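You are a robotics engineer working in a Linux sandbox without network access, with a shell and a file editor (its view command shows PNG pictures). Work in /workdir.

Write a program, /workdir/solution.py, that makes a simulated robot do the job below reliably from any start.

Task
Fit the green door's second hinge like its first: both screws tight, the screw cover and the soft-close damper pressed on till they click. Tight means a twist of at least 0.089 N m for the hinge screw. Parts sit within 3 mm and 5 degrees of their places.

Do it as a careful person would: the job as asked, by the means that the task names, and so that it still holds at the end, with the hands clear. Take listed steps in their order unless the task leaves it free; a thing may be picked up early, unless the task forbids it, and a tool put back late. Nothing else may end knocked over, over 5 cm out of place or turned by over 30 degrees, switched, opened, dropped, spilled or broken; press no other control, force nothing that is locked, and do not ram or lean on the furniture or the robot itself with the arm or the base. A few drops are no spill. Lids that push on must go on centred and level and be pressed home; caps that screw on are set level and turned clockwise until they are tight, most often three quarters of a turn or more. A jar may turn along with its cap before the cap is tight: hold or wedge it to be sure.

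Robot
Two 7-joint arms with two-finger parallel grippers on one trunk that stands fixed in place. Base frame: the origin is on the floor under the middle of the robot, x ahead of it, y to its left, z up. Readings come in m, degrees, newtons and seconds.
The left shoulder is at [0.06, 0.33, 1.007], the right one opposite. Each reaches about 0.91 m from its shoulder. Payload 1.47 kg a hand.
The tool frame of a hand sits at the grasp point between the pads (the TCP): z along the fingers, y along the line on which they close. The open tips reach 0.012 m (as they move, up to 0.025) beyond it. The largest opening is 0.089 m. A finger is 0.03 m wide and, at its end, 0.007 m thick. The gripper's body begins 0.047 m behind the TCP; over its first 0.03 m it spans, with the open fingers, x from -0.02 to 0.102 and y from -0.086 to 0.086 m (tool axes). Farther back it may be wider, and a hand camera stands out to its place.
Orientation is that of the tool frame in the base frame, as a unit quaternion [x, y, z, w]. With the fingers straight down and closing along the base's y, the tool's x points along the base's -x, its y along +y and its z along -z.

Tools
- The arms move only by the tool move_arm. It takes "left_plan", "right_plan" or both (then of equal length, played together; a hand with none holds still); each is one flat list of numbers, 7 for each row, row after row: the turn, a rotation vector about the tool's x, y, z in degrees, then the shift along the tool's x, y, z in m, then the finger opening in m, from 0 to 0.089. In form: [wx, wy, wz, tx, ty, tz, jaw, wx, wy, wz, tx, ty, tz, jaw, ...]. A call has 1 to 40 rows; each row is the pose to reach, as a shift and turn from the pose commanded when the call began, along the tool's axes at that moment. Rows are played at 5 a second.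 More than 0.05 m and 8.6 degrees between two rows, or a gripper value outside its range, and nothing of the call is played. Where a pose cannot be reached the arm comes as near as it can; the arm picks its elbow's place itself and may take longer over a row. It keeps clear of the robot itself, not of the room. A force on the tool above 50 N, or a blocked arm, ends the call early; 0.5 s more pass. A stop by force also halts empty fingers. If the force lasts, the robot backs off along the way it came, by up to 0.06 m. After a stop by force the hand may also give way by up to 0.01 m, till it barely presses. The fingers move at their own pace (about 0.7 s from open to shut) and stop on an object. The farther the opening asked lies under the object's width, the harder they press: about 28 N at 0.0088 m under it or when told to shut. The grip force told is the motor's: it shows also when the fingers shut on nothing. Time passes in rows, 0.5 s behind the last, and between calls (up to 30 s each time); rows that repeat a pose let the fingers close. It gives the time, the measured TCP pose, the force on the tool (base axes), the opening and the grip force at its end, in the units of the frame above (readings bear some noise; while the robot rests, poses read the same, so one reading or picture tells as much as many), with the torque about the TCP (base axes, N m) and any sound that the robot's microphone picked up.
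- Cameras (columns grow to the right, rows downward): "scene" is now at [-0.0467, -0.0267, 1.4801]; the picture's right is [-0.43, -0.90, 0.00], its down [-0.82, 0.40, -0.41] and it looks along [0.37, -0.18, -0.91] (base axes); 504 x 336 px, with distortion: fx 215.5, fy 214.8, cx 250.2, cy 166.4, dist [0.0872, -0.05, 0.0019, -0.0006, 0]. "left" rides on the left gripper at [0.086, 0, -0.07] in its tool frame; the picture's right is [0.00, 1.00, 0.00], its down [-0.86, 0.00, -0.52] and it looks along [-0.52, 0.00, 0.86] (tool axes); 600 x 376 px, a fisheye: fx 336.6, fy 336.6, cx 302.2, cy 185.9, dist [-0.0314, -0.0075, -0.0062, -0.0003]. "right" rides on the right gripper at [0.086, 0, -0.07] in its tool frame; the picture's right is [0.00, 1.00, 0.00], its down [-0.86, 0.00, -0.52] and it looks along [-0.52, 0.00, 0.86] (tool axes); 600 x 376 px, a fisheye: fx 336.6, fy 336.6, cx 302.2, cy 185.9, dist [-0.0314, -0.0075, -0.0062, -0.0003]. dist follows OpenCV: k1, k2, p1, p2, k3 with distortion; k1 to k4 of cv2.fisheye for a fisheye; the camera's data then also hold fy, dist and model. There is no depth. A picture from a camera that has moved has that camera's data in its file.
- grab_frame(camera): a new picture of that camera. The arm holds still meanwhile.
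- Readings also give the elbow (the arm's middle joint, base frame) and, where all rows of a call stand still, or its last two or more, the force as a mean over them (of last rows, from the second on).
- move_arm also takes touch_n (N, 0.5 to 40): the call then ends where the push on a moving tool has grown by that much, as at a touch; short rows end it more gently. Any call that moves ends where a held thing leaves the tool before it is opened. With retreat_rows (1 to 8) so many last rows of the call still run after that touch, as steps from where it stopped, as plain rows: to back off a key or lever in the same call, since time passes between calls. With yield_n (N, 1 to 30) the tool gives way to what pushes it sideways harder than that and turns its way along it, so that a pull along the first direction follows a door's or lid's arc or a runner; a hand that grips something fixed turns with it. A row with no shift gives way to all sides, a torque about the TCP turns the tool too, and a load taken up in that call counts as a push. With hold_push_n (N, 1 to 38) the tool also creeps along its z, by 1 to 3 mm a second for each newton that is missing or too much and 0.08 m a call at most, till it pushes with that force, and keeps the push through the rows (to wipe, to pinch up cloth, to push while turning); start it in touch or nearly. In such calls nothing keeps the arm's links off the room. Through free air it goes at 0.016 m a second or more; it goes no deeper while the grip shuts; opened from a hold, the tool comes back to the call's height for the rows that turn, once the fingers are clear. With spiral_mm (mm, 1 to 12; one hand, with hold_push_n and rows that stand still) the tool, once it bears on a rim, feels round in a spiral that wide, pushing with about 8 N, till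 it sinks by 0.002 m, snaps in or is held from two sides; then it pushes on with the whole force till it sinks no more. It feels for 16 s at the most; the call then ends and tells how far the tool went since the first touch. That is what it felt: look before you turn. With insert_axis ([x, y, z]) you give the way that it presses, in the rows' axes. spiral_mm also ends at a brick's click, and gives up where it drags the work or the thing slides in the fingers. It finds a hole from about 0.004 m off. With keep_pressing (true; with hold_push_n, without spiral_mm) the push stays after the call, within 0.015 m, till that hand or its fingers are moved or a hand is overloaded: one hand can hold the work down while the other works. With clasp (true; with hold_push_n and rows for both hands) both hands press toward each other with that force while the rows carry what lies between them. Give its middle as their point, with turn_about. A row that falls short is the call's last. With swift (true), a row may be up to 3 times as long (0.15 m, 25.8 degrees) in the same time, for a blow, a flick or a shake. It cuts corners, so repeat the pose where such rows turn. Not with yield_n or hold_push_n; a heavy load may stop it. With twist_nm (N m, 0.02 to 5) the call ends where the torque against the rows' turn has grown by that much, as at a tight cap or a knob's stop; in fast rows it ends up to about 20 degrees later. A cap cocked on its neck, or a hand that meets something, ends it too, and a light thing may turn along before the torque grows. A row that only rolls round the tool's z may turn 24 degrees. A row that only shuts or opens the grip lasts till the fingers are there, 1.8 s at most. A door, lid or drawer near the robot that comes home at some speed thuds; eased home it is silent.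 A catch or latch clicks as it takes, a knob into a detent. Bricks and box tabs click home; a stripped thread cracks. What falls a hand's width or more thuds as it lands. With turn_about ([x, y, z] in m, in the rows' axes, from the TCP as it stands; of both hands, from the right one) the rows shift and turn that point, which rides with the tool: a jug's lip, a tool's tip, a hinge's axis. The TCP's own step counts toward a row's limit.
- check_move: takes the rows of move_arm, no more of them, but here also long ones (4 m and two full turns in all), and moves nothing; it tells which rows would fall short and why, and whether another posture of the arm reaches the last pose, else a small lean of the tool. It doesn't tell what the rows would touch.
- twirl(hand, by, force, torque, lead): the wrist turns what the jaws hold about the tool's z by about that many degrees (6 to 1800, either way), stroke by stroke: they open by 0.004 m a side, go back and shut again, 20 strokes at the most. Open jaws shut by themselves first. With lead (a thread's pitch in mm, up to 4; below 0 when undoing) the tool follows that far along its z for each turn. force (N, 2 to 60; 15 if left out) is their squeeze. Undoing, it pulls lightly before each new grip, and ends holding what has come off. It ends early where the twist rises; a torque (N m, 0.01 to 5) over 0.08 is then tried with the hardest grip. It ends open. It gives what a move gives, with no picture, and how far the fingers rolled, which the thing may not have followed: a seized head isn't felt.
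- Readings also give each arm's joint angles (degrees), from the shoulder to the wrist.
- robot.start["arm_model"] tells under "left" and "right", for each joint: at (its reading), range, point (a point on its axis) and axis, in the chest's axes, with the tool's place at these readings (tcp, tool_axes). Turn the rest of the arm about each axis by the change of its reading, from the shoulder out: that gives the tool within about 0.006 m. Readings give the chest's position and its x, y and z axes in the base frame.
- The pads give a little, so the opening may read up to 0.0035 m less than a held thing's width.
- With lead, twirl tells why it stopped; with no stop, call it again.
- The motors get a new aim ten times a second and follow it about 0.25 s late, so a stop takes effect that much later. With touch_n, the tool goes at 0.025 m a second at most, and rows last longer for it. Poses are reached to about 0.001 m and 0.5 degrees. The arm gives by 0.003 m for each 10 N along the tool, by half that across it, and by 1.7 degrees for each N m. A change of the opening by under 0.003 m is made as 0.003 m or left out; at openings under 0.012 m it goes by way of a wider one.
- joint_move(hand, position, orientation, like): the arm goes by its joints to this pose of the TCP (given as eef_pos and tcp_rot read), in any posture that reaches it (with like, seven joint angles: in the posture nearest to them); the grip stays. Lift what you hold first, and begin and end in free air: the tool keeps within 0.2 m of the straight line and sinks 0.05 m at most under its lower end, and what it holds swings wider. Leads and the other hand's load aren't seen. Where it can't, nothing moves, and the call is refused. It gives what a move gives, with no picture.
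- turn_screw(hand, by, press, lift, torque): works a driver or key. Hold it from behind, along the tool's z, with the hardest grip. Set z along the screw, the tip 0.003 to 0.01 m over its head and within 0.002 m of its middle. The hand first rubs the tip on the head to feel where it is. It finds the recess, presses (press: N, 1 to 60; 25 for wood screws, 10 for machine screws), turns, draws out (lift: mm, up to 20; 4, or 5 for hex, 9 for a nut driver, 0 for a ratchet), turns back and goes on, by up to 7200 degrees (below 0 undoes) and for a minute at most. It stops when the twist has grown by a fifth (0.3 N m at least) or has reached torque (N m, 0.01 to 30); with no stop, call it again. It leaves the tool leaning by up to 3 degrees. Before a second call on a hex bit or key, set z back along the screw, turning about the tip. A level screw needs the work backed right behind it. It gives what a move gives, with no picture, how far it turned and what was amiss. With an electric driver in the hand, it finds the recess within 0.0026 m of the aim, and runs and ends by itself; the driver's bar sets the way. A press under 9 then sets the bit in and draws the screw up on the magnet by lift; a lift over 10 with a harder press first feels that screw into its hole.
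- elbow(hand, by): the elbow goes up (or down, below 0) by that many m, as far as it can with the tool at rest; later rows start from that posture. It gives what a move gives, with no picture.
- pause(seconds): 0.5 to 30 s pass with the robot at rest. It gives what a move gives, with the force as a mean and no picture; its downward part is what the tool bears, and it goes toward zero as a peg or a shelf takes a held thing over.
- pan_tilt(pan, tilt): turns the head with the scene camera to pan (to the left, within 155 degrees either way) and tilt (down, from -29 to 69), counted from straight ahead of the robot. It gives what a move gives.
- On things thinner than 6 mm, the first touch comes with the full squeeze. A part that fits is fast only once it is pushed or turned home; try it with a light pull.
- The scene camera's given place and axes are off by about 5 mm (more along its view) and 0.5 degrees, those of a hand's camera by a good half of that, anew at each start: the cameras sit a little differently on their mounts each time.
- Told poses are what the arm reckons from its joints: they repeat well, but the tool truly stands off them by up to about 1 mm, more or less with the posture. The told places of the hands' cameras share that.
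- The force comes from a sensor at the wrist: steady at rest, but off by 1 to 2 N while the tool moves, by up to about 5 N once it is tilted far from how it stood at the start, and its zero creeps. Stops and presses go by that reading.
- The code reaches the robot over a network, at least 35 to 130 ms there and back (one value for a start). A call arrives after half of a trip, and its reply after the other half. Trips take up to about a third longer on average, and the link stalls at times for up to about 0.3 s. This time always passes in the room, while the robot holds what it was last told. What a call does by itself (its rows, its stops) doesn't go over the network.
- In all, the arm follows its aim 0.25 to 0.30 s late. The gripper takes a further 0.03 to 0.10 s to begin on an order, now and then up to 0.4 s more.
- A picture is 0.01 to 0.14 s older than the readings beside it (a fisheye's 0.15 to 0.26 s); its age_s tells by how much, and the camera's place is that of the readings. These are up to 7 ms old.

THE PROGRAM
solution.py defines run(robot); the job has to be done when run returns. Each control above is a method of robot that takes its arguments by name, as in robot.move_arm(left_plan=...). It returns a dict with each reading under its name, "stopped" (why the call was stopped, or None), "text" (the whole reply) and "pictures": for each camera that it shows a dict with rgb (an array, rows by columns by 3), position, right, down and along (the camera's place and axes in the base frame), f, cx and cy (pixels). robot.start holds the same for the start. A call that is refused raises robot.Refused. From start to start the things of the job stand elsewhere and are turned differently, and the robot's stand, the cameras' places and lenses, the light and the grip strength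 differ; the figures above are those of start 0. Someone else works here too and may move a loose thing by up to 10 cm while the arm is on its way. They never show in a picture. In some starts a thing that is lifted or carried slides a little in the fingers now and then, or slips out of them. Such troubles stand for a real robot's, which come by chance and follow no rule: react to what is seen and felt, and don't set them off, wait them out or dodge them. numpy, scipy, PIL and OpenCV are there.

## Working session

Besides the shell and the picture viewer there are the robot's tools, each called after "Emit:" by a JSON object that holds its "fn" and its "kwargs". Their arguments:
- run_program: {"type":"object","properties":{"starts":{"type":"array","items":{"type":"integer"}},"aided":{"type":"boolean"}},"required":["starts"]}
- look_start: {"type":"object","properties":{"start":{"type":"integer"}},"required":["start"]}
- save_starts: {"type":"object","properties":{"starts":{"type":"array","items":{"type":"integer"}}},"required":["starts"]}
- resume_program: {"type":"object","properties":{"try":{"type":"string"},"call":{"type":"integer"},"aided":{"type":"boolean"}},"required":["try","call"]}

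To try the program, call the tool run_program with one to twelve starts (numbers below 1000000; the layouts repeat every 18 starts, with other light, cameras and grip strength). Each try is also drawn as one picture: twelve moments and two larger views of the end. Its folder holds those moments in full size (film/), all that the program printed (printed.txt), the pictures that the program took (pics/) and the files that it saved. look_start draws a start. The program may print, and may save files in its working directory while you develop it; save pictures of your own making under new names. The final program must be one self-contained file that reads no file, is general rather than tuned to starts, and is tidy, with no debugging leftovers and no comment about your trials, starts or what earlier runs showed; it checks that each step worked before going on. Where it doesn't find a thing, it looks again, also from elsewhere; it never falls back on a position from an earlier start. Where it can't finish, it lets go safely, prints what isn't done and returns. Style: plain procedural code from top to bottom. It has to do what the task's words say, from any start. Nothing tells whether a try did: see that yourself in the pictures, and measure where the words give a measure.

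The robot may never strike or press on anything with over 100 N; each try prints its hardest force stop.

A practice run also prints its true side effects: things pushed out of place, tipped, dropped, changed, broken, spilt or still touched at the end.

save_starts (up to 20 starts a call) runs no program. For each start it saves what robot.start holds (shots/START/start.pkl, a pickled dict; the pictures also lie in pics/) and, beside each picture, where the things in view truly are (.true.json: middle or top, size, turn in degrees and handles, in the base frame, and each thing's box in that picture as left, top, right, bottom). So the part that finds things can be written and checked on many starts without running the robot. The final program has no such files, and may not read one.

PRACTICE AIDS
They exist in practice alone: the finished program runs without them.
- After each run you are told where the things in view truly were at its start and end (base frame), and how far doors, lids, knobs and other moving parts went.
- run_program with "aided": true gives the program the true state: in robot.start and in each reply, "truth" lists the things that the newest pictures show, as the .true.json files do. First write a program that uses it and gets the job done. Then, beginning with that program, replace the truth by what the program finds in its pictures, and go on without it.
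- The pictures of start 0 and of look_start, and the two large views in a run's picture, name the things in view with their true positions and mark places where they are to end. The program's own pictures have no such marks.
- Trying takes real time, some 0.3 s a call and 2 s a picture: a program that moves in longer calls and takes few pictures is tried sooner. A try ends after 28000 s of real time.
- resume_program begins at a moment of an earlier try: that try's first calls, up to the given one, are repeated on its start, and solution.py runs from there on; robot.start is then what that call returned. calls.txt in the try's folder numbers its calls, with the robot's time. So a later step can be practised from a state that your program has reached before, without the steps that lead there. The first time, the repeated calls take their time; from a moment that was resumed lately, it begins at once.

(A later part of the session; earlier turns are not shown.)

```bash
cd /workdir && cat src/60_pick.py
```

```text
# ---------------------------------------------------------------- picking parts up and laying them down

# Where, in the door's axes, and facing which way the left hand can be tilted until it lies nearly level.
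STATION, TILT_FACING = (0.07, 0.06), -95


def pinch(tips, spin, lean, width, roll=0):
    """A tool pose in a part's axes: the middle of the finger tips at `tips` (mm), closed on this width (mm)."""
    return (shift(*np.multiply(tips, MM)) @ turn("z", spin) @ FLIP @ turn("y", lean) @ turn("x", roll)
            @ shift(z=-tip_reach(width * MM) - (0.016 * np.sin(np.radians(abs(lean))) if tips[2] < 3 else 0)))


@functools.cache
def screw_grips():
    """A screw is carried by its head, or else end to end; by its point, which is a weak hold, it is only lifted to be handed over."""
    level, offsets = turn("y", -12.5), (0, -6, 6, -11, 11)
    ways = [(level @ pinch((19.5, 0, -4.1), spin, 0, 5), 4.6, 4, spin == 180) for spin in (0, 180)]
    for spin in range(0, 360, 18):
        middle, width, cost = (4, 16.5, 4 + 2 * (spin % 90 > 0)) if spin % 180 else (-2, 9, 0)
        stands = [(x, 0, roll, 0) for x in offsets for roll in (0, 7, -7)]
        if spin % 180 == 0:
            stands += [(10 * np.sign(lean), lean, roll, 0) for lean in (10, -10, 20, -20) for roll in (0, 7, -7)]
            stands += [(x, 0, roll, 0) for x in offsets for roll in (13, -13)] + [(x, 0, 0, 3.4) for x in offsets]
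        for x, lean, roll, rise in stands:
            tips = (middle + x * np.cos(np.radians(spin)), x * np.sin(np.radians(spin)), abs(roll) / 5 + rise - 4.1)
            ways.append((level @ pinch(tips, spin, lean, 5, roll), width, cost + abs(x) / 11 + abs(lean) / 8 + (roll / 5) ** 2 + 2 * rise, False))
    return ways


def is_upset(name, pose):
    return name in UPSETS and pose[2, 2] < 0.5


def stands_on_its_head(name):
    return name in SCREWS and STATE["things"][name][2, 0] > 0.8


def at_station(pose):
    """Whether a thing lies in the open middle of the door's face, from where it cannot fall far or into a nook."""
    x, y = apply(inv(STATE["things"]["door"]), pose[:3, 3])[:2]
    return lies_on_door(pose) and 0.035 < x < 0.12 and 0.0 < y < 0.16


def upset_grips(name, pose):
    """The ways to take a part that lies on its side or its back. From the fitting ones, a tilt of the hand rights it."""
    low, high = bounds(SHAPES[name])
    down, size, ways = -np.eye(3)[np.abs(pose[2, :3]).argmax()] * np.sign(pose[2, :3]), high - low, []
    foot = (low + high) / 2 + down * (np.abs(down) @ size / 2 - 0.002)
    for across, offset, roll in itertools.product(np.vstack([np.eye(3), -np.eye(3)]), np.arange(-4, 5) * 0.009, (0, 7, -7)):
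        out, width = np.cross(across, down), np.abs(across) @ size
        if out.any() and abs(offset) < max(0.01, np.abs(out) @ size / 2 - 0.003) and (roll == 0 or width < 0.025):
            rights = 0 < offset < 0.01 and (out[2] > 0.5 or (down[2] > 0.5 and width == size.max()))
            grip = frame(foot + offset * out, np.c_[out, across, down]) @ turn("x", roll) @ shift(z=-tip_reach(width) - abs(roll) * 0.0002)
            ways.append((grip, width / MM, 100 * abs(offset) + 10 * width + abs(roll) / 3, rights))
    return ways


def grips(name, pose):
    """The ways to take a part: (tool pose in its axes, width in mm, cost, whether the work can go on from it)."""
    if is_upset(name, pose):
        return upset_grips(name, pose)
    if name == "hinge":
        return [(pinch((x, 0, z), spin, lean, 16, roll), 16, abs(x + 40) / 15 + abs(z - 6) / 6 + spin / 200 + abs(roll) / 3, True)
                for x in (-40, -48, -57) for z in (6, 10.5) for spin in (0, 180) for lean in (0, 9, -9, 18, -18) for roll in (0, 7, -7)]
    if name == "damper":
        return ([(pinch((x, 0, z), spin, lean, 21.2), 21.2, abs(x) / 8 + (z - 8) / 8 + spin / 400 + abs(lean) / 15, True)
                 for x in (0, -7, 7) for z in (8, 13) for spin in (0, 180) for lean in (0, 12, -12, 22, -22)]
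                + [(pinch((6.5, y, 8), spin, lean, 43.3), 43.3, 1 + abs(y) / 10, False)
                   for y in (0, -10, 10) for spin in (90, -90) for lean in (0, 15, -15)])
    if name == "cover":
        return ([(pinch((x, 0, 2), spin, 0, 61.4), 61.4, abs(x) / 6, True) for x in (0, -4, 4, -8, 8) for spin in (0, 180)]
                + [(pinch((0, y, 2), spin, lean, 16.2, roll), 16.2, abs(y) / 25 + abs(roll) / 3, False)
                   for y in (0, -12, 12, -24, 24, -34, 34) for spin in (90, -90) for lean in (0, 12, -12) for roll in (0, 7, -7)])
    return screw_grips()


def seats_of(name):
    """The poses in which a part is to end; the cover may face either way."""
    seat = STATE["things"]["door"] @ SEATS[name]
    return [seat, seat @ turn("z", 180)] if name == "cover" else [seat]


def needs_tilt(name, pose):
    return name in SCREWS or is_upset(name, pose)


def strain_after(name, pose, hand, grip):
    """A cost for the work that follows on a grip: the left hand's tilt at the station, or the fitting."""
    if needs_tilt(name, pose):
        return abs(wrap(facing_of(pose @ grip) - TILT_FACING)) / 90 if hand == "left" and at_station(pose) else np.inf
    return min(strain(hand, seat @ grip) for seat in seats_of(name))


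@functools.cache
def closing_points(jaw, width):
    return hand_points(jaw, width)


def grip_options(name, pose, things, like=None):
    """The better grips that the hands can take on a part lying so among these things, the best first.
    With `like`, only those of the same hand and about the same turn as that grip."""
    if name in SCREWS and abs(pose[2, 0]) > 0.8:
        return []
    ways, options, floor = [], [], STATE["bench"] + 0.001
    if name in SCREWS:
        floor = floor_under(pose) - 0.001
        things = {other: place for other, place in things.items() if other != "door" or not lies_on_door(pose)}
    for grip, width, cost, leads_on in grips(name, pose):
        for hand in HANDS:
            then = strain_after(name, pose, hand, grip) if leads_on else np.inf
            if not like or (hand == like["hand"] and angle_of(inv(pose @ grip) @ like["tool"]) < 30):
                ways.append({"cost": cost + strain(hand, pose @ grip) + min(then, 10.0), "hand": hand, "grip": grip,
                             "tool": pose @ grip, "width": width * MM, "final": then < np.inf})
    for way in sorted(ways, key=lambda way: way["cost"]):
        if way["cost"] >= min((option["cost"] for option in options), default=np.inf):
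            break
        for spare in (0.0094, 0.005) if name in SCREWS else (0.014, 0.007):
            jaw = max(way["width"] + spare, 0.0125)
            points = apply(way["tool"], closing_points(jaw, way["width"]))
            room = room_at(points, things) if room_at(points[::9], things) > 0.001 else 0.0
            if room > 0.001 and points[:, 2].min() > floor:
                options.append({**way, "cost": way["cost"] + 0.004 / room + 0.004 / spare, "jaw": jaw})
    return sorted(options, key=lambda option: option["cost"])


def others_than(*names):
    return {other: pose for other, pose in STATE["things"].items() if other not in names}


def choose_grip(name, before=None):
    """The best grip on a part as it lies now; one like that chosen before is kept as long as it can be taken."""
    pose, things = STATE["things"][name], others_than(name)
    options = grip_options(name, pose, things, before) or grip_options(name, pose, things)
    if not options:
        raise Setback(f"there is no room to take the {name}")
    return options[0]


def approach(robot, name):
    """Brings a hand to just above a part, looking at the part on the way. Returns the grip to take."""
    things, choice, confirmed = STATE["things"], None, False
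    for _ in range(4):
        choice = choose_grip(name, choice)
        hand = choice["hand"]
        give_way_to(robot, hand)
        for lift in (0.075, 0.03):
            travel(robot, hand, shift(z=lift) @ choice["tool"], choice["jaw"])
            known, (pose, share) = things[name], see_loose(name, look(robot, hand))
            trace(name, "seen", round(share, 2), show(pose))
            if share > SURE or (share > 0.2 and apart(pose, known) < 0.002):
                things[name] = pose
            elif not confirmed:
                # Either it is gone or this view of it is poor: views from elsewhere settle that.
                find_parts(robot, [name])
                confirmed = apart(things[name], known) < 0.003
                break
            before, choice = choice, choose_grip(name, choice)
            if choice["hand"] != hand or angle_of(inv(choice["tool"]) @ before["tool"]) > 30:
                break
        else:
            return choice
    raise Setback(f"the {name} cannot be found steadily")


def feel_down(robot, hand, goal, touch, beyond=0.002, stride=0.004):
    """Goes down to a little beyond the goal or to the first touch. Returns how high above the goal the hand ends."""
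    for _ in range(2):
        height = tool_pose(hand)[2, 3]
        move(robot, hand, shift(z=-beyond) @ goal, stride=stride, touch_n=touch)
        left = tool_pose(hand)[2, 3] - goal[2, 3]
        if left < 0.001 or height - tool_pose(hand)[2, 3] < 0.001:
            break
    return left


def grasp(robot, hand, name, grip, width, slack=0.0025):
    """Shuts the fingers on a part, which turns it square to the pads. Where they do not meet its width they open again."""
    jaw = STATE["jaw"][hand]
    if not max(width - slack, 0.003) < set_jaw(robot, hand, 0.0) < width + 0.0025:
        set_jaw(robot, hand, jaw)
        raise Setback(f"the fingers did not get the {name}")
    across, pads = grip[:3, np.abs(grip[1, :3]).argmax()], shift(z=0.02)
    squared = frame(rotation=Rotation.align_vectors([[0, np.sign(across[1]), 0]], [across])[0].as_matrix())
    STATE["things"].pop(name, None)
    STATE["held"][hand], STATE["width"][hand] = (name, pads @ squared @ inv(pads) @ grip), opening(hand)


def take(robot, name):
    """Picks a part up. Returns the grip."""
    STATE["misses"][name] += 1
    choice = approach(robot, name)
    hand, tool = choice["hand"], choice["tool"]
    arrive(robot, hand, shift(z=0.02) @ tool, jaw=choice["jaw"])
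    if feel_down(robot, hand, tool, 2.5, 0.003 if name in SCREWS else 0.0) > 0.0033:
        raise Setback(f"the fingers met something on their way to the {name}")
    if name in SCREWS:
        # The tips rise a little as they shut; pressed down, they do not ride over the shank.
        play(robot, hand, [STATE["aim"][hand]] * 6, hold_push_n=3.5)
    grasp(robot, hand, name, inv(choice["grip"]), choice["width"], 0.015 if name in SCREWS else 0.0025)
    STATE["misses"][name] = 0
    arrive(robot, hand, shift(z=0.012) @ tool_pose(hand))
    return choice


def let_go(robot, hand, spare=0.012, lift=0.035):
    """Opens a little and lifts the hand off what it held."""
    name, grip = STATE["held"].pop(hand)
    pose = tool_pose(hand) @ grip
    set_jaw(robot, hand, opening(hand) + spare)
    STATE["things"][name] = pose
    arrive(robot, hand, shift(z=lift) @ tool_pose(hand))


def with_hinge_fitted(things):
    """The things as they will stand once the hinge is in its bore."""
    return {**things, "hinge": STATE["things"]["door"]}


def open_spots(hand, on_door):
    """Spots on the door's face or on the bench in front of it, the most open first."""
    door, here = STATE["things"]["door"], tool_pose(hand)[:3, 3]
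    if on_door:
        spots = [apply(door, [STATION[0], STATION[1] + y, 0.0]) for y in (0.0, 0.07, -0.035, 0.035)]
        return sorted(spots, key=lambda spot: -min(0.04, room_at(spot[None], others_than("door"))))
    crowd = [STATE["things"], with_hinge_fitted(STATE["things"])]
    spots = [apply(door, [x, y, -0.022]) for x in np.arange(-0.15, -0.06, 0.015) for y in np.arange(-0.14, 0.3, 0.015)]
    return sorted(spots, key=lambda spot: 0.03 * np.linalg.norm(spot - here) - min(0.06, *(room_at(spot[None], things) for things in crowd)))


def lay_down(robot, hand):
    """Lays the held part in an open spot, turned so that it is easy to take for the work that follows."""
    name, grip = STATE["held"][hand]
    on_door = needs_tilt(name, FLIP @ grip)
    spots, now = open_spots(hand, on_door), others_than("door" if on_door else name)
    later = STATE["things"] if name == "hinge" else with_hinge_fitted(STATE["things"])
    rest = resting_poses(name, spots[0][2], lie_of(name, FLIP @ grip))[0]
    centre = shift(*-apply(rest, bounds(SHAPES[name]).mean(0)) * [1, 1, 0])
    points = hand_points(opening(hand) + 0.012, held=(name, grip))
    for spot in spots[:24]:
        poses = [shift(*spot[:2]) @ turn("z", degrees) @ centre @ rest for degrees in range(0, 360, 30)]
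        rated = [(strain(hand, pose @ inv(grip)) + options[0]["cost"], k) for k, pose in enumerate(poses)
                 if strain(hand, pose @ inv(grip)) < np.inf and room_at(apply(pose @ inv(grip), points), now) > 0.005
                 for options in [grip_options(name, pose, later)] if options and options[0]["final"]]
        if rated:
            tool = poses[min(rated)[1]] @ inv(grip)
            break
    else:
        tool = upright((*spots[0][:2], 1.0), heading(spots[0] - SHOULDER[hand]))
    tool = shift(z=spots[0][2] - apply(tool, points)[:, 2].min()) @ tool
    travel(robot, hand, shift(z=0.016) @ tool)
    feel_down(robot, hand, tool, 2.5, 0.003, 0.002)
    let_go(robot, hand)


def tilt_left_hand(robot, degrees):
    """Takes the left hand low over the door's face to the station and tilts it there, the camera's side up."""
    place = upright(apply(STATE["things"]["door"], [*STATION, 0.055]), TILT_FACING)
    travel(robot, "left", shift(z=-0.018) @ place)
    arrive(robot, "left", place @ turn("y", degrees), rest=2)


def turn_over(robot):
    """Tips the part in the left hand over by most of a quarter turn and sets it down so, for it to fall on that face."""
    name, grip = STATE["held"]["left"]
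    tilt_left_hand(robot, 68)
    tool = STATE["aim"]["left"]
    lowest = apply(tool, hand_points(opening("left"), held=(name, grip)))[:, 2].min()
    feel_down(robot, "left", shift(z=STATE["things"]["door"][2, 3] - lowest) @ tool, 2.5, 0.008, 0.002)
    let_go(robot, "left", 0.014, 0.04)
    arrive(robot, "left", upright(tool_pose("left")[:3, 3] + [0, 0, 0.04], TILT_FACING))
    find_parts(robot, [name])


def loose_parts():
    return [name for name in LOOSE_PARTS if name not in STATE["fitted"]]


# How a finger can push a part: the opening, how far the fingers point the way, their lean across it, and where on their
# width they meet the part. Wide open, the inside of the lower finger reaches under and behind things.
RAKES = [(jaw, slant, lean, aside * MM)
         for jaw, slant, lean in [(0.0, 0, 0), (0.0, 20, 0), (0.0, -20, 0), (OPEN, 28, 0)] + [(0.0, 0, lean) for lean in (9, -9, 17, -17, 25, -25)]
         for aside in (0, 7, -7, 12, -12) if (15 + aside * np.sign(lean)) * np.sin(np.radians(abs(lean))) < 4.5]


def rake_stroke(name):
    """The free stroke that pushes a part to the most open spot: hand, opening, first and last pose."""
    part, floor, things = STATE["things"][name], floor_under(STATE["things"][name]), others_than(name)
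    skin = apply(part, np.vstack([box_points(box, 0.003) for box in SHAPES[name]["boxes"]]))
    middle = np.r_[(skin.min(0) + skin.max(0))[:2] / 2, floor + (0.0105 if stands_on_its_head(name) else 0.0015)]
    crowd = with_hinge_fitted(others_than(name, "door") if lies_on_door(part) else things)

    def merit(stroke):
        step = shift(*stroke[1] * turn("z", stroke[0])[:3, 0])
        end = apply(step, middle)
        brink = (lies_on_door(part) and not lies_on_door(step @ step @ part)) or end[0] < search_area(STATE["bench"])[0] + 0.04
        jams = room_at(apply(step, skin), crowd, columns=False) < -0.004
        frees = not jams and bool(grip_options(name, step @ part, things))
        openness = min(room_at([end], crowd), 0.03) + 0.4 * min(room_at([end + [0, 0, 0.13]], crowd), 0.09)
        return openness + 0.04 * frees - 0.04 * (brink or jams)

    for bearing, far in sorted(itertools.product(range(0, 360, 15), (0.012, 0.025, 0.045, 0.065)), key=merit, reverse=True):
        way = turn("z", bearing)[:3, 0]
        for (jaw, slant, lean, aside), side in itertools.product(RAKES, (1, -1)):
            tool, points = upright((0, 0, 0), bearing + 90 * side) @ turn("y", lean) @ turn("x", -side * slant), closing_points(jaw, jaw)
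            edge = apply(tool, [aside, side * (-jaw / 2 if jaw else 0.007), tip_reach(jaw)])
            behind = ((middle - skin)[np.abs((skin - middle) @ tool[:3, 0] + aside) < 0.017] @ way).max()
            tool = shift(*(middle - edge - behind * way)[:2], middle[2] - apply(tool, points)[:, 2].min()) @ tool
            hand = min(HANDS, key=lambda hand: strain(hand, tool))
            if strain(hand, tool) < 6 and all(room_at(apply(tool, some) + gone * way, things, gone < 0) > 0.001
                                              for some in (points[::9], points) for gone in np.arange(-0.005, far + 0.004, 0.005)):
                return hand, jaw, shift(*-0.005 * way) @ tool, shift(*far * way) @ tool
    raise Setback(f"there is no room to get at the {name}")


def rake(robot, name):
    """Pushes a screw over where it stands on its head, or a part out of a place where it cannot be taken."""
    hand, jaw, first, last = rake_stroke(name)
    give_way_to(robot, hand)
    travel(robot, hand, shift(z=0.03) @ first, jaw)
    rise = shift(z=max(feel_down(robot, hand, first, 2.5, 0.0), 0.0))
    move(robot, hand, rise @ last, stride=0.003, touch_n=4)
    arrive(robot, hand, shift(z=0.002) @ rise @ first, shift(z=0.04) @ first, stride=0.01)
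    STATE["misses"][name] = 0
    find_parts(robot, [name])


def make_room(robot, name):
    """Where no grip on a part is free, moves the loose part away that is in the way, or else rakes the part out.
    A part that the fingers keep missing is raked, too."""
    things = STATE["things"]
    for _ in range(5):
        if not grip_options(name, things[name], others_than(name)):
            for other in [other for other in loose_parts() if other != name]:
                if grip_options(name, things[name], others_than(name, other)) and grip_options(other, things[other], others_than(other)):
                    return lay_down(robot, take(robot, other)["hand"])
        elif STATE["misses"][name] < (1 if name in SCREWS and not at_station(things[name]) else 3):
            return
        rake(robot, name)


def fetch(robot, name):
    """Picks a part up so that the work can go on, righting it or laying it elsewhere first if need be. Returns the hand."""
    for _ in range(7):
        make_room(robot, name)
        upset = is_upset(name, STATE["things"][name])
        choice = take(robot, name)
        if not choice["final"]:
            lay_down(robot, choice["hand"])
        elif upset:
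            turn_over(robot)
        else:
            return choice["hand"]
    raise Setback(f"the {name} cannot be taken the right way")
```

```bash
cd /workdir && cat src/70_steps.py
```

```text
# ---------------------------------------------------------------- bringing a held part to its seat

# Sideways offsets (mm) at which a part is tried where it does not go in at once.
PECKS = [(0, 0)] + [(radius * np.cos(np.radians(a)), radius * np.sin(np.radians(a)))
                    for radius, angles in ((0.7, (180, 300, 60, 240, 0, 120)), (1.4, (90, 270, 210, 30, 330, 150))) for a in angles]


def see_held(view):
    """Measures how the held part sits in the fingers, also where it has slid or turned between them."""
    hand = view["hand"]
    name, grip = STATE["held"][hand]
    across, pads = np.abs(grip[1, :3]), shift(z=0.015)
    pose, share = fit_pose(SHAPES[name], [view], view["tool"] @ grip, np.r_[1.2 - 0.5 * across, 0.4 + 0.3 * across])
    if share < 0.6:
        guesses = [view["tool"] @ pads @ shift(x * MM, 0, z * MM) @ turn("y", degrees) @ inv(pads) @ grip
                   for x in (0, -3, 3, -6, 6) for z in (0, -3, 3, 6) for degrees in (0, -8, 8, -16, 16)]
        fits = [fit_pose(SHAPES[name], [view], guess, np.r_[1.5 - 0.8 * across, 0.5 + 2.5 * across]) for guess in guesses]
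        # Parts slide downward, which one picture cannot tell from a shift along its line of sight.
        slid = max(fits, key=lambda fit: fit[1] - 35 * np.linalg.norm((fit[0] - view["tool"] @ grip)[:2, 3]))
        trace("   slid?", round(share, 2), round(slid[1], 2), show(inv(view["tool"] @ grip) @ slid[0]))
        if slid[1] > share + 0.18:
            pose, share = slid
    trace("held", name, round(share, 2), show(inv(view["tool"] @ grip) @ pose))
    if share < LIKELY:
        raise Setback(f"the {name} does not sit right in the fingers")
    STATE["held"][hand] = (name, inv(view["tool"]) @ pose)
    view["held"] = [STATE["held"][hand]]


def see_fixed(name, view):
    """Measures the door, the driver's block or the seated hinge again, as this hand's camera sees it from here.
    Until a screw is tight, the weight of the hinge's arm may tip it in its bore."""
    known, rim = STATE["things"][name], shift(x=-0.018)
    loose = name == "hinge" and not STATE["tight"]
    guesses = [known @ rim @ turn("y", -degrees) @ inv(rim) for degrees in ((0, 2, 4, 6) if loose else (0,))]
    pose, share = best_fit(SHAPES[name], [view], guesses, (1.5, 1.5, 0.4, 0.05, 1.0 if loose else 0.05, 0.7))
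    trace("fixed", name, round(share, 2), show(inv(known) @ pose))
    if share < LIKELY:
        raise Setback(f"the {name} is not where it should be")
    return pose


def tool_for(hand, pose):
    """The tool pose that puts the held part at this pose."""
    return pose @ inv(STATE["held"][hand][1])


def hover(robot, hand, seat, host, back, up):
    """Shows the held part and the thing that takes it to the hand's camera in one picture. Returns the seat as it is seen there."""
    tool = tool_for(hand, seat)
    travel(robot, hand, shift(*(-back * unit(tool[:3, 0] * [1, 1, 0]) + [0, 0, up])) @ tool)
    view = look(robot, hand)
    see_held(view)
    return see_fixed(host, view) @ inv(STATE["things"][host]) @ seat


def peck(robot, hand, seat, clear, entered, touch, stride, offsets):
    """Lowers the held part from `clear` above its seat, trying beside where it does not get within `entered` of it.
    Tells whether it went in."""
    for x, y in offsets:
        goal = shift(x * MM, y * MM) @ tool_for(hand, seat)
        arrive(robot, hand, shift(z=clear) @ goal, rest=2)
        left = feel_down(robot, hand, goal, touch, stride=stride)
        trace("peck", x, y, round(left * 1000, 1), show(inv(seat) @ tool_pose(hand) @ STATE["held"][hand][1]))
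        if left < entered:
            return True
        arrive(robot, hand, at_height(tool_pose(hand), goal[2, 3] + clear + 0.002), stride=0.01)
    return False


def insert(robot, hand, seat, host, standoff, *feel):
    """Puts the held part into its hole in the host; after a few vain tries it is looked at again."""
    for offsets in (PECKS[:4], PECKS[:1] + PECKS[4:7], PECKS[7:]):
        seen = hover(robot, hand, seat, host, *standoff)
        if peck(robot, hand, seen, *feel, offsets):
            return seen
    raise Setback(f"the {STATE['held'][hand][0]} does not go in")


# ---------------------------------------------------------------- the hinge

def lay_out(robot):
    """Lays the screws ready on the door's face, and moves the parts away that the fitted hinge would put out of reach."""
    things = STATE["things"]
    for name in SCREWS:
        if not at_station(things[name]):
            make_room(robot, name)
            lay_down(robot, take(robot, name)["hand"])
    for name in ("cover", "damper"):
        now, later = (grip_options(name, things[name], others) for others in (others_than(name), with_hinge_fitted(others_than(name))))
        if now and (not later or later[0]["cost"] > now[0]["cost"] + 2):
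            lay_down(robot, take(robot, name)["hand"])


def seat_hinge(robot):
    """Lowers the cup into the bore, slowly: a push on the bore's rim would turn the hinge in the fingers."""
    things, hand = STATE["things"], fetch(robot, "hinge")
    seat = insert(robot, hand, things["door"], "door", (0.03, 0.035), 0.014, 0.0022, 2.0, 0.001)
    let_go(robot, hand)
    things["hinge"] = seat
    error = inv(seat) @ see_fixed("hinge", look(robot, hand))
    if np.linalg.norm(error[:2, 3]) > 0.002 or error[2, 3] > 0.003 or abs(heading(error[:3, 0])) > 2:
        raise Setback("the hinge does not sit right in its bore")
    things["hinge"] = things["door"]
    STATE["fitted"].add("hinge")


# ---------------------------------------------------------------- starting the screws by hand

HEAD_GRIP = shift(z=tip_reach(0.009) - 0.003) @ turn("y", -90)
SCREW_FACING = 100


def stood_up(screw, facing):
    """A screw at the same place with its point straight down, turned as a hand with this facing holds it."""
    return upright(screw[:3, 3], facing) @ turn("y", -90)


def take_by_head(robot, name, screw, facing, doubt, in_the_way):
    """The right hand takes a screw that stands head up, as deep as there is room for the fingers.
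    `doubt` is the direction in which the screw's place is least sure."""
    screw = stood_up(screw, facing)
    travel(robot, "right", shift(z=0.022) @ screw @ inv(HEAD_GRIP), 0.0125)
    view = {**look(robot, "right"), "screens": in_the_way}
    guesses = [shift(*far * doubt) @ screw @ shift(y=y * MM) for far in np.arange(-3, 4) * 0.0015 for y in (0, -1.3, 1.3)]
    seen, share = best_fit(SCREW, [view], guesses, (0.5, 1.5, 1.5, 0.01, 1, 1), (3, 2, 1.5, 1))
    line_of_sight = sight("right", seen)
    seen = shift(*np.linalg.lstsq(np.c_[line_of_sight, doubt], (screw - seen)[:3, 3], rcond=None)[0][0] * line_of_sight) @ seen
    trace("offered", round(share, 2), show(inv(screw) @ seen))
    if share < LIKELY:
        raise Setback(f"the head of the {name} is not to be seen")
    goal, short = stood_up(seen, facing) @ inv(HEAD_GRIP), 0.0
    arrive(robot, "right", shift(z=0.0085) @ goal, rest=2)
    move(robot, "right", goal, stride=0.001, touch_n=1.5)
    if STATE["reading"]["stopped"]:
        short = tool_pose("right")[2, 3] + 0.0008 - goal[2, 3]
        arrive(robot, "right", shift(z=short + 0.003) @ goal, shift(z=short) @ goal, stride=0.002, rest=2)
    grasp(robot, "right", name, shift(z=short) @ HEAD_GRIP, 0.009)


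def hand_over(robot):
    """Low over the door's bare face, the left hand tilts its screw head up, and the right hand takes it over."""
    tilt_left_hand(robot, 77.5)
    see_held(look(robot, "left"))
    name, grip = STATE["held"]["left"]
    screw = tool_pose("left") @ grip
    level = Rotation.align_vectors([[0, 0, -1.0]], [screw[:3, 0]])[0].as_matrix()
    arrive(robot, "left", tool_for("left", frame(screw[:3, 3], level @ screw[:3, :3])))
    screw = tool_pose("left") @ grip
    take_by_head(robot, name, screw, TILT_FACING, sight("left", screw), [(finger_boxes(opening("left")), tool_pose("left"))])
    del STATE["held"]["left"]
    set_jaw(robot, "left", 0.02)
    arrive(robot, "right", shift(z=0.02) @ tool_pose("right"))
    park(robot, "left")
    travel(robot, "right", upright(apply(STATE["things"]["door"], [*STATION, 0.054]), SCREW_FACING))


def hold_by_point(point):
    """Notes the screw as hanging straight from the right hand, with its point here in the tool frame."""
    STATE["held"]["right"] = (STATE["held"]["right"][0], shift(*point) @ turn("y", -90) @ shift(x=-0.012))


def find_hole(robot, k):
    """Looks at the held screw and its hole, then sets the point on the flange beside the hole: that tells how far along
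    the line of sight the point is. Returns the screw's pose with its point in the mouth of the hole."""
    hinge = STATE["things"]["hinge"]
    seen = hover(robot, "right", stood_up(shift(z=0.012) @ hinge @ HOLES[k], SCREW_FACING), "hinge", 0.0, 0.012)
    mouth = stood_up(shift(*apply(seen, [0.012, 0, 0])[:2], hinge[2, 3] + 0.014), SCREW_FACING)
    point = apply(STATE["held"]["right"][1], [0.012, 0, 0])
    hold_by_point(point)
    flange = shift(*hinge[:3, 1] * (0.006, -0.006)[k]) @ tool_for("right", mouth)
    arrive(robot, "right", shift(z=0.007) @ flange)
    longer = feel_down(robot, "right", flange, 1.5, 0.003, 0.001)
    trace("flange", longer)
    arrive(robot, "right", shift(z=longer + 0.004) @ flange)
    line_of_sight = point - STATE["mount"]["right"][:3, 3]
    hold_by_point(point + longer * line_of_sight / line_of_sight[2])
    return mouth


def is_fast(robot):
    """Takes the started screw by its head again and pulls lightly."""
    set_jaw(robot, "right", 0.0)
    before, start = STATE["reading"]["right_force"][2], STATE["aim"]["right"]
    pull = before - play(robot, "right", [shift(z=0.0022) @ start] * 3)["right_force"][2]
    trace("pull", pull)
    play(robot, "right", [start] * 2)
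    return pull > 1.3


def start_screw(robot, k):
    """Stands a screw in its hole and gives it the first turns with the fingers."""
    name = SCREWS[k]
    screw = STATE["things"][name]
    if screw[2, 0] < -0.8:
        give_way_to(robot, "right")
        take_by_head(robot, name, screw, SCREW_FACING, turn("z", SCREW_FACING)[:3, 0], [])
        arrive(robot, "right", shift(z=0.012) @ tool_pose("right"))
    else:
        fetch(robot, name)
        hand_over(robot)
    for offsets in (PECKS[:4], PECKS[:1] + PECKS[4:], PECKS):
        if peck(robot, "right", shift(z=-0.003) @ find_hole(robot, k), 0.0065, 0.0017, 1.5, 0.001, offsets):
            play(robot, "right", [STATE["aim"]["right"]] * 10, hold_push_n=3)
            note(robot.twirl(hand="right", by=540, lead=1.8, force=15), "right")
            hold_by_point([0, 0, apply(STATE["held"]["right"][1], [0.012, 0, 0])[2]])
            if is_fast(robot):
                STATE["fitted"].add(name)
                return let_go(robot, "right")
    raise Setback(f"the {name} does not take")


# ---------------------------------------------------------------- the driver

TIGHT = 0.089


def take_driver(robot):
    things, grip = STATE["things"], shift(z=0.18) @ FLIP
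    give_way_to(robot, "right")
    travel(robot, "right", things["driver"] @ shift(z=0.09) @ grip, 0.07)
    view, turns = look(robot, "right"), (0, 12, -12)
    pose, share = best_fit(DRIVER, [view], [things["driver"] @ turn("z", a) for a in turns], (1, 1, 0.3, 0.6, 0.6, 3))
    trace("driver", share, show(pose))
    if share < SURE:
        del things["driver"]
        raise Setback("the driver is not where it was")
    arrive(robot, "right", shift(z=0.075) @ pose @ grip)
    if feel_down(robot, "right", pose @ grip, 4, 0.0) > 0.003:
        raise Setback("the fingers met something on their way to the driver")
    grasp(robot, "right", "driver", grip, 0.042)
    arrive(robot, "right", STATE["aim"]["right"] @ shift(z=-0.08), stride=0.01)


def twist_held(robot, idle):
    """With the bit in the recess, turns the wrist on a little. Returns the twist that the screw withstands."""
    start = STATE["aim"]["right"]
    for degrees in (3, 6, 9, 12, 15):
        twist = play(robot, "right", [start @ turn("z", degrees)] * 4, hold_push_n=3)["right_wrist_torque"][2] - idle
        if twist > TIGHT + 0.03:
            break
    play(robot, "right", [start] * 2)
    return twist


def tighten(robot, k):
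    """Drives a started screw home with the electric driver and measures its twist."""
    things, name = STATE["things"], SCREWS[k]
    if "right" not in STATE["held"]:
        take_driver(robot)
    for x, y in PECKS[:6]:
        head = shift(*things[name][:3, 3] + [2 * x * MM, 2 * y * MM, 0.004])
        travel(robot, "right", tool_for("right", shift(z=0.025) @ head))
        see_held(look(robot, "right"))
        arrive(robot, "right", tool_for("right", shift(z=0.005) @ head), rest=2)
        idle = STATE["reading"]["right_wrist_torque"][2]
        note(robot.turn_screw(hand="right", by=3600, press=20, lift=4), "right")
        check_hold("right")
        tip = (tool_pose("right") @ STATE["held"]["right"][1])[2, 3]
        things[name] = at_height(things[name], min(things[name][2, 3], tip))
        trace("tip", tip - things["door"][2, 3], STATE["reading"]["stopped"], T(robot, "hinge screw"))
        tight = tip < things["door"][2, 3] + 0.0045 and twist_held(robot, idle) > TIGHT
        arrive(robot, "right", shift(z=0.025) @ STATE["aim"]["right"], stride=0.01)
        if tight:
            return STATE["tight"].add(name)
    raise Setback(f"the {name} does not get tight")


def put_driver_back(robot):
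    if "right" in STATE["held"]:
        insert(robot, "right", STATE["things"]["tool block"] @ shift(z=-0.064), "tool block", (0.015, 0.08), 0.07, 0.004, 4, 0.004)
        let_go(robot, "right", 0.028, 0.09)


# ---------------------------------------------------------------- the cover and the damper

def clicks(robot, hand, forces):
    """Presses down harder and harder until something has clicked."""
    for force in forces:
        if "snap" not in STATE["heard"] and "click" not in STATE["heard"]:
            play(robot, hand, [STATE["aim"][hand]] * 8, hold_push_n=force)
    return "snap" in STATE["heard"] or "click" in STATE["heard"]


def press_with_tips(robot, hand, name, seat):
    """Presses on a part from above with the shut fingers. Tells whether it clicked."""
    top = upright(apply(seat, [0, 0, SHAPES[name]["boxes"][0, 1, 2] + tip_reach(0.0)]), facing_of(tool_pose(hand)))
    set_jaw(robot, hand, 0.0)
    arrive(robot, hand, shift(z=0.012) @ top)
    feel_down(robot, hand, top, 2.5, stride=0.002)
    clicked = clicks(robot, hand, (12, 22, 32))
    arrive(robot, hand, shift(z=0.03) @ top, stride=0.01)
    return clicked


def press_on(robot, name):
    """Sets the cover or the damper on the hinge, feels it into place and presses until it clicks."""
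    hand = fetch(robot, name)
    place = min(seats_of(name), key=lambda seat: strain(hand, tool_for(hand, seat)))
    for x in (0, -1.2, 1.2, 0):
        seat = hover(robot, hand, place, "hinge", 0.02, 0.03)
        goal, STATE["heard"] = tool_for(hand, seat @ shift(x=x * MM)), ""
        arrive(robot, hand, shift(z=0.015) @ goal, rest=2)
        if feel_down(robot, hand, goal, 2.5, stride=0.002) > 0.0028:
            trace("first touch", tool_pose(hand)[2, 3] - goal[2, 3])
            play(robot, hand, [STATE["aim"][hand]] * 5, hold_push_n=10, spiral_mm=3, insert_axis=(-goal[2, :3]).tolist())
        trace("rests", tool_pose(hand)[2, 3] - goal[2, 3])
        if tool_pose(hand)[2, 3] < goal[2, 3] + 0.0036:
            clicked = clicks(robot, hand, (10, 16, 22))
            let_go(robot, hand)
            if clicked or press_with_tips(robot, hand, name, seat):
                STATE["things"][name] = place
                return STATE["fitted"].add(name)
            break
        arrive(robot, hand, shift(z=0.02) @ goal, stride=0.005)
    raise Setback(f"the {name} does not click")


def look_over(robot):
    """Looks from two sides whether the hinge, the cover and the damper sit in their places."""
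    things = STATE["things"]
    views = look_round(robot, (("right", -0.03, -0.02, 60), ("right", -0.06, 0.0, -10)), things["door"][:2, 3], 0.87)
    for name in SEATS:
        pose, share = fit_pose(SHAPES[name], views, things[name], (1.5, 1.5, 1.5, 1, 1, 2))
        error = inv(things[name]) @ pose
        trace("final", name, round(share, 2), show(error))
        if share < LIKELY or np.linalg.norm(error[:3, 3]) > 0.003 or angle_of(error) > 5:
            raise Setback(f"the {name} is not seen in its place")
```

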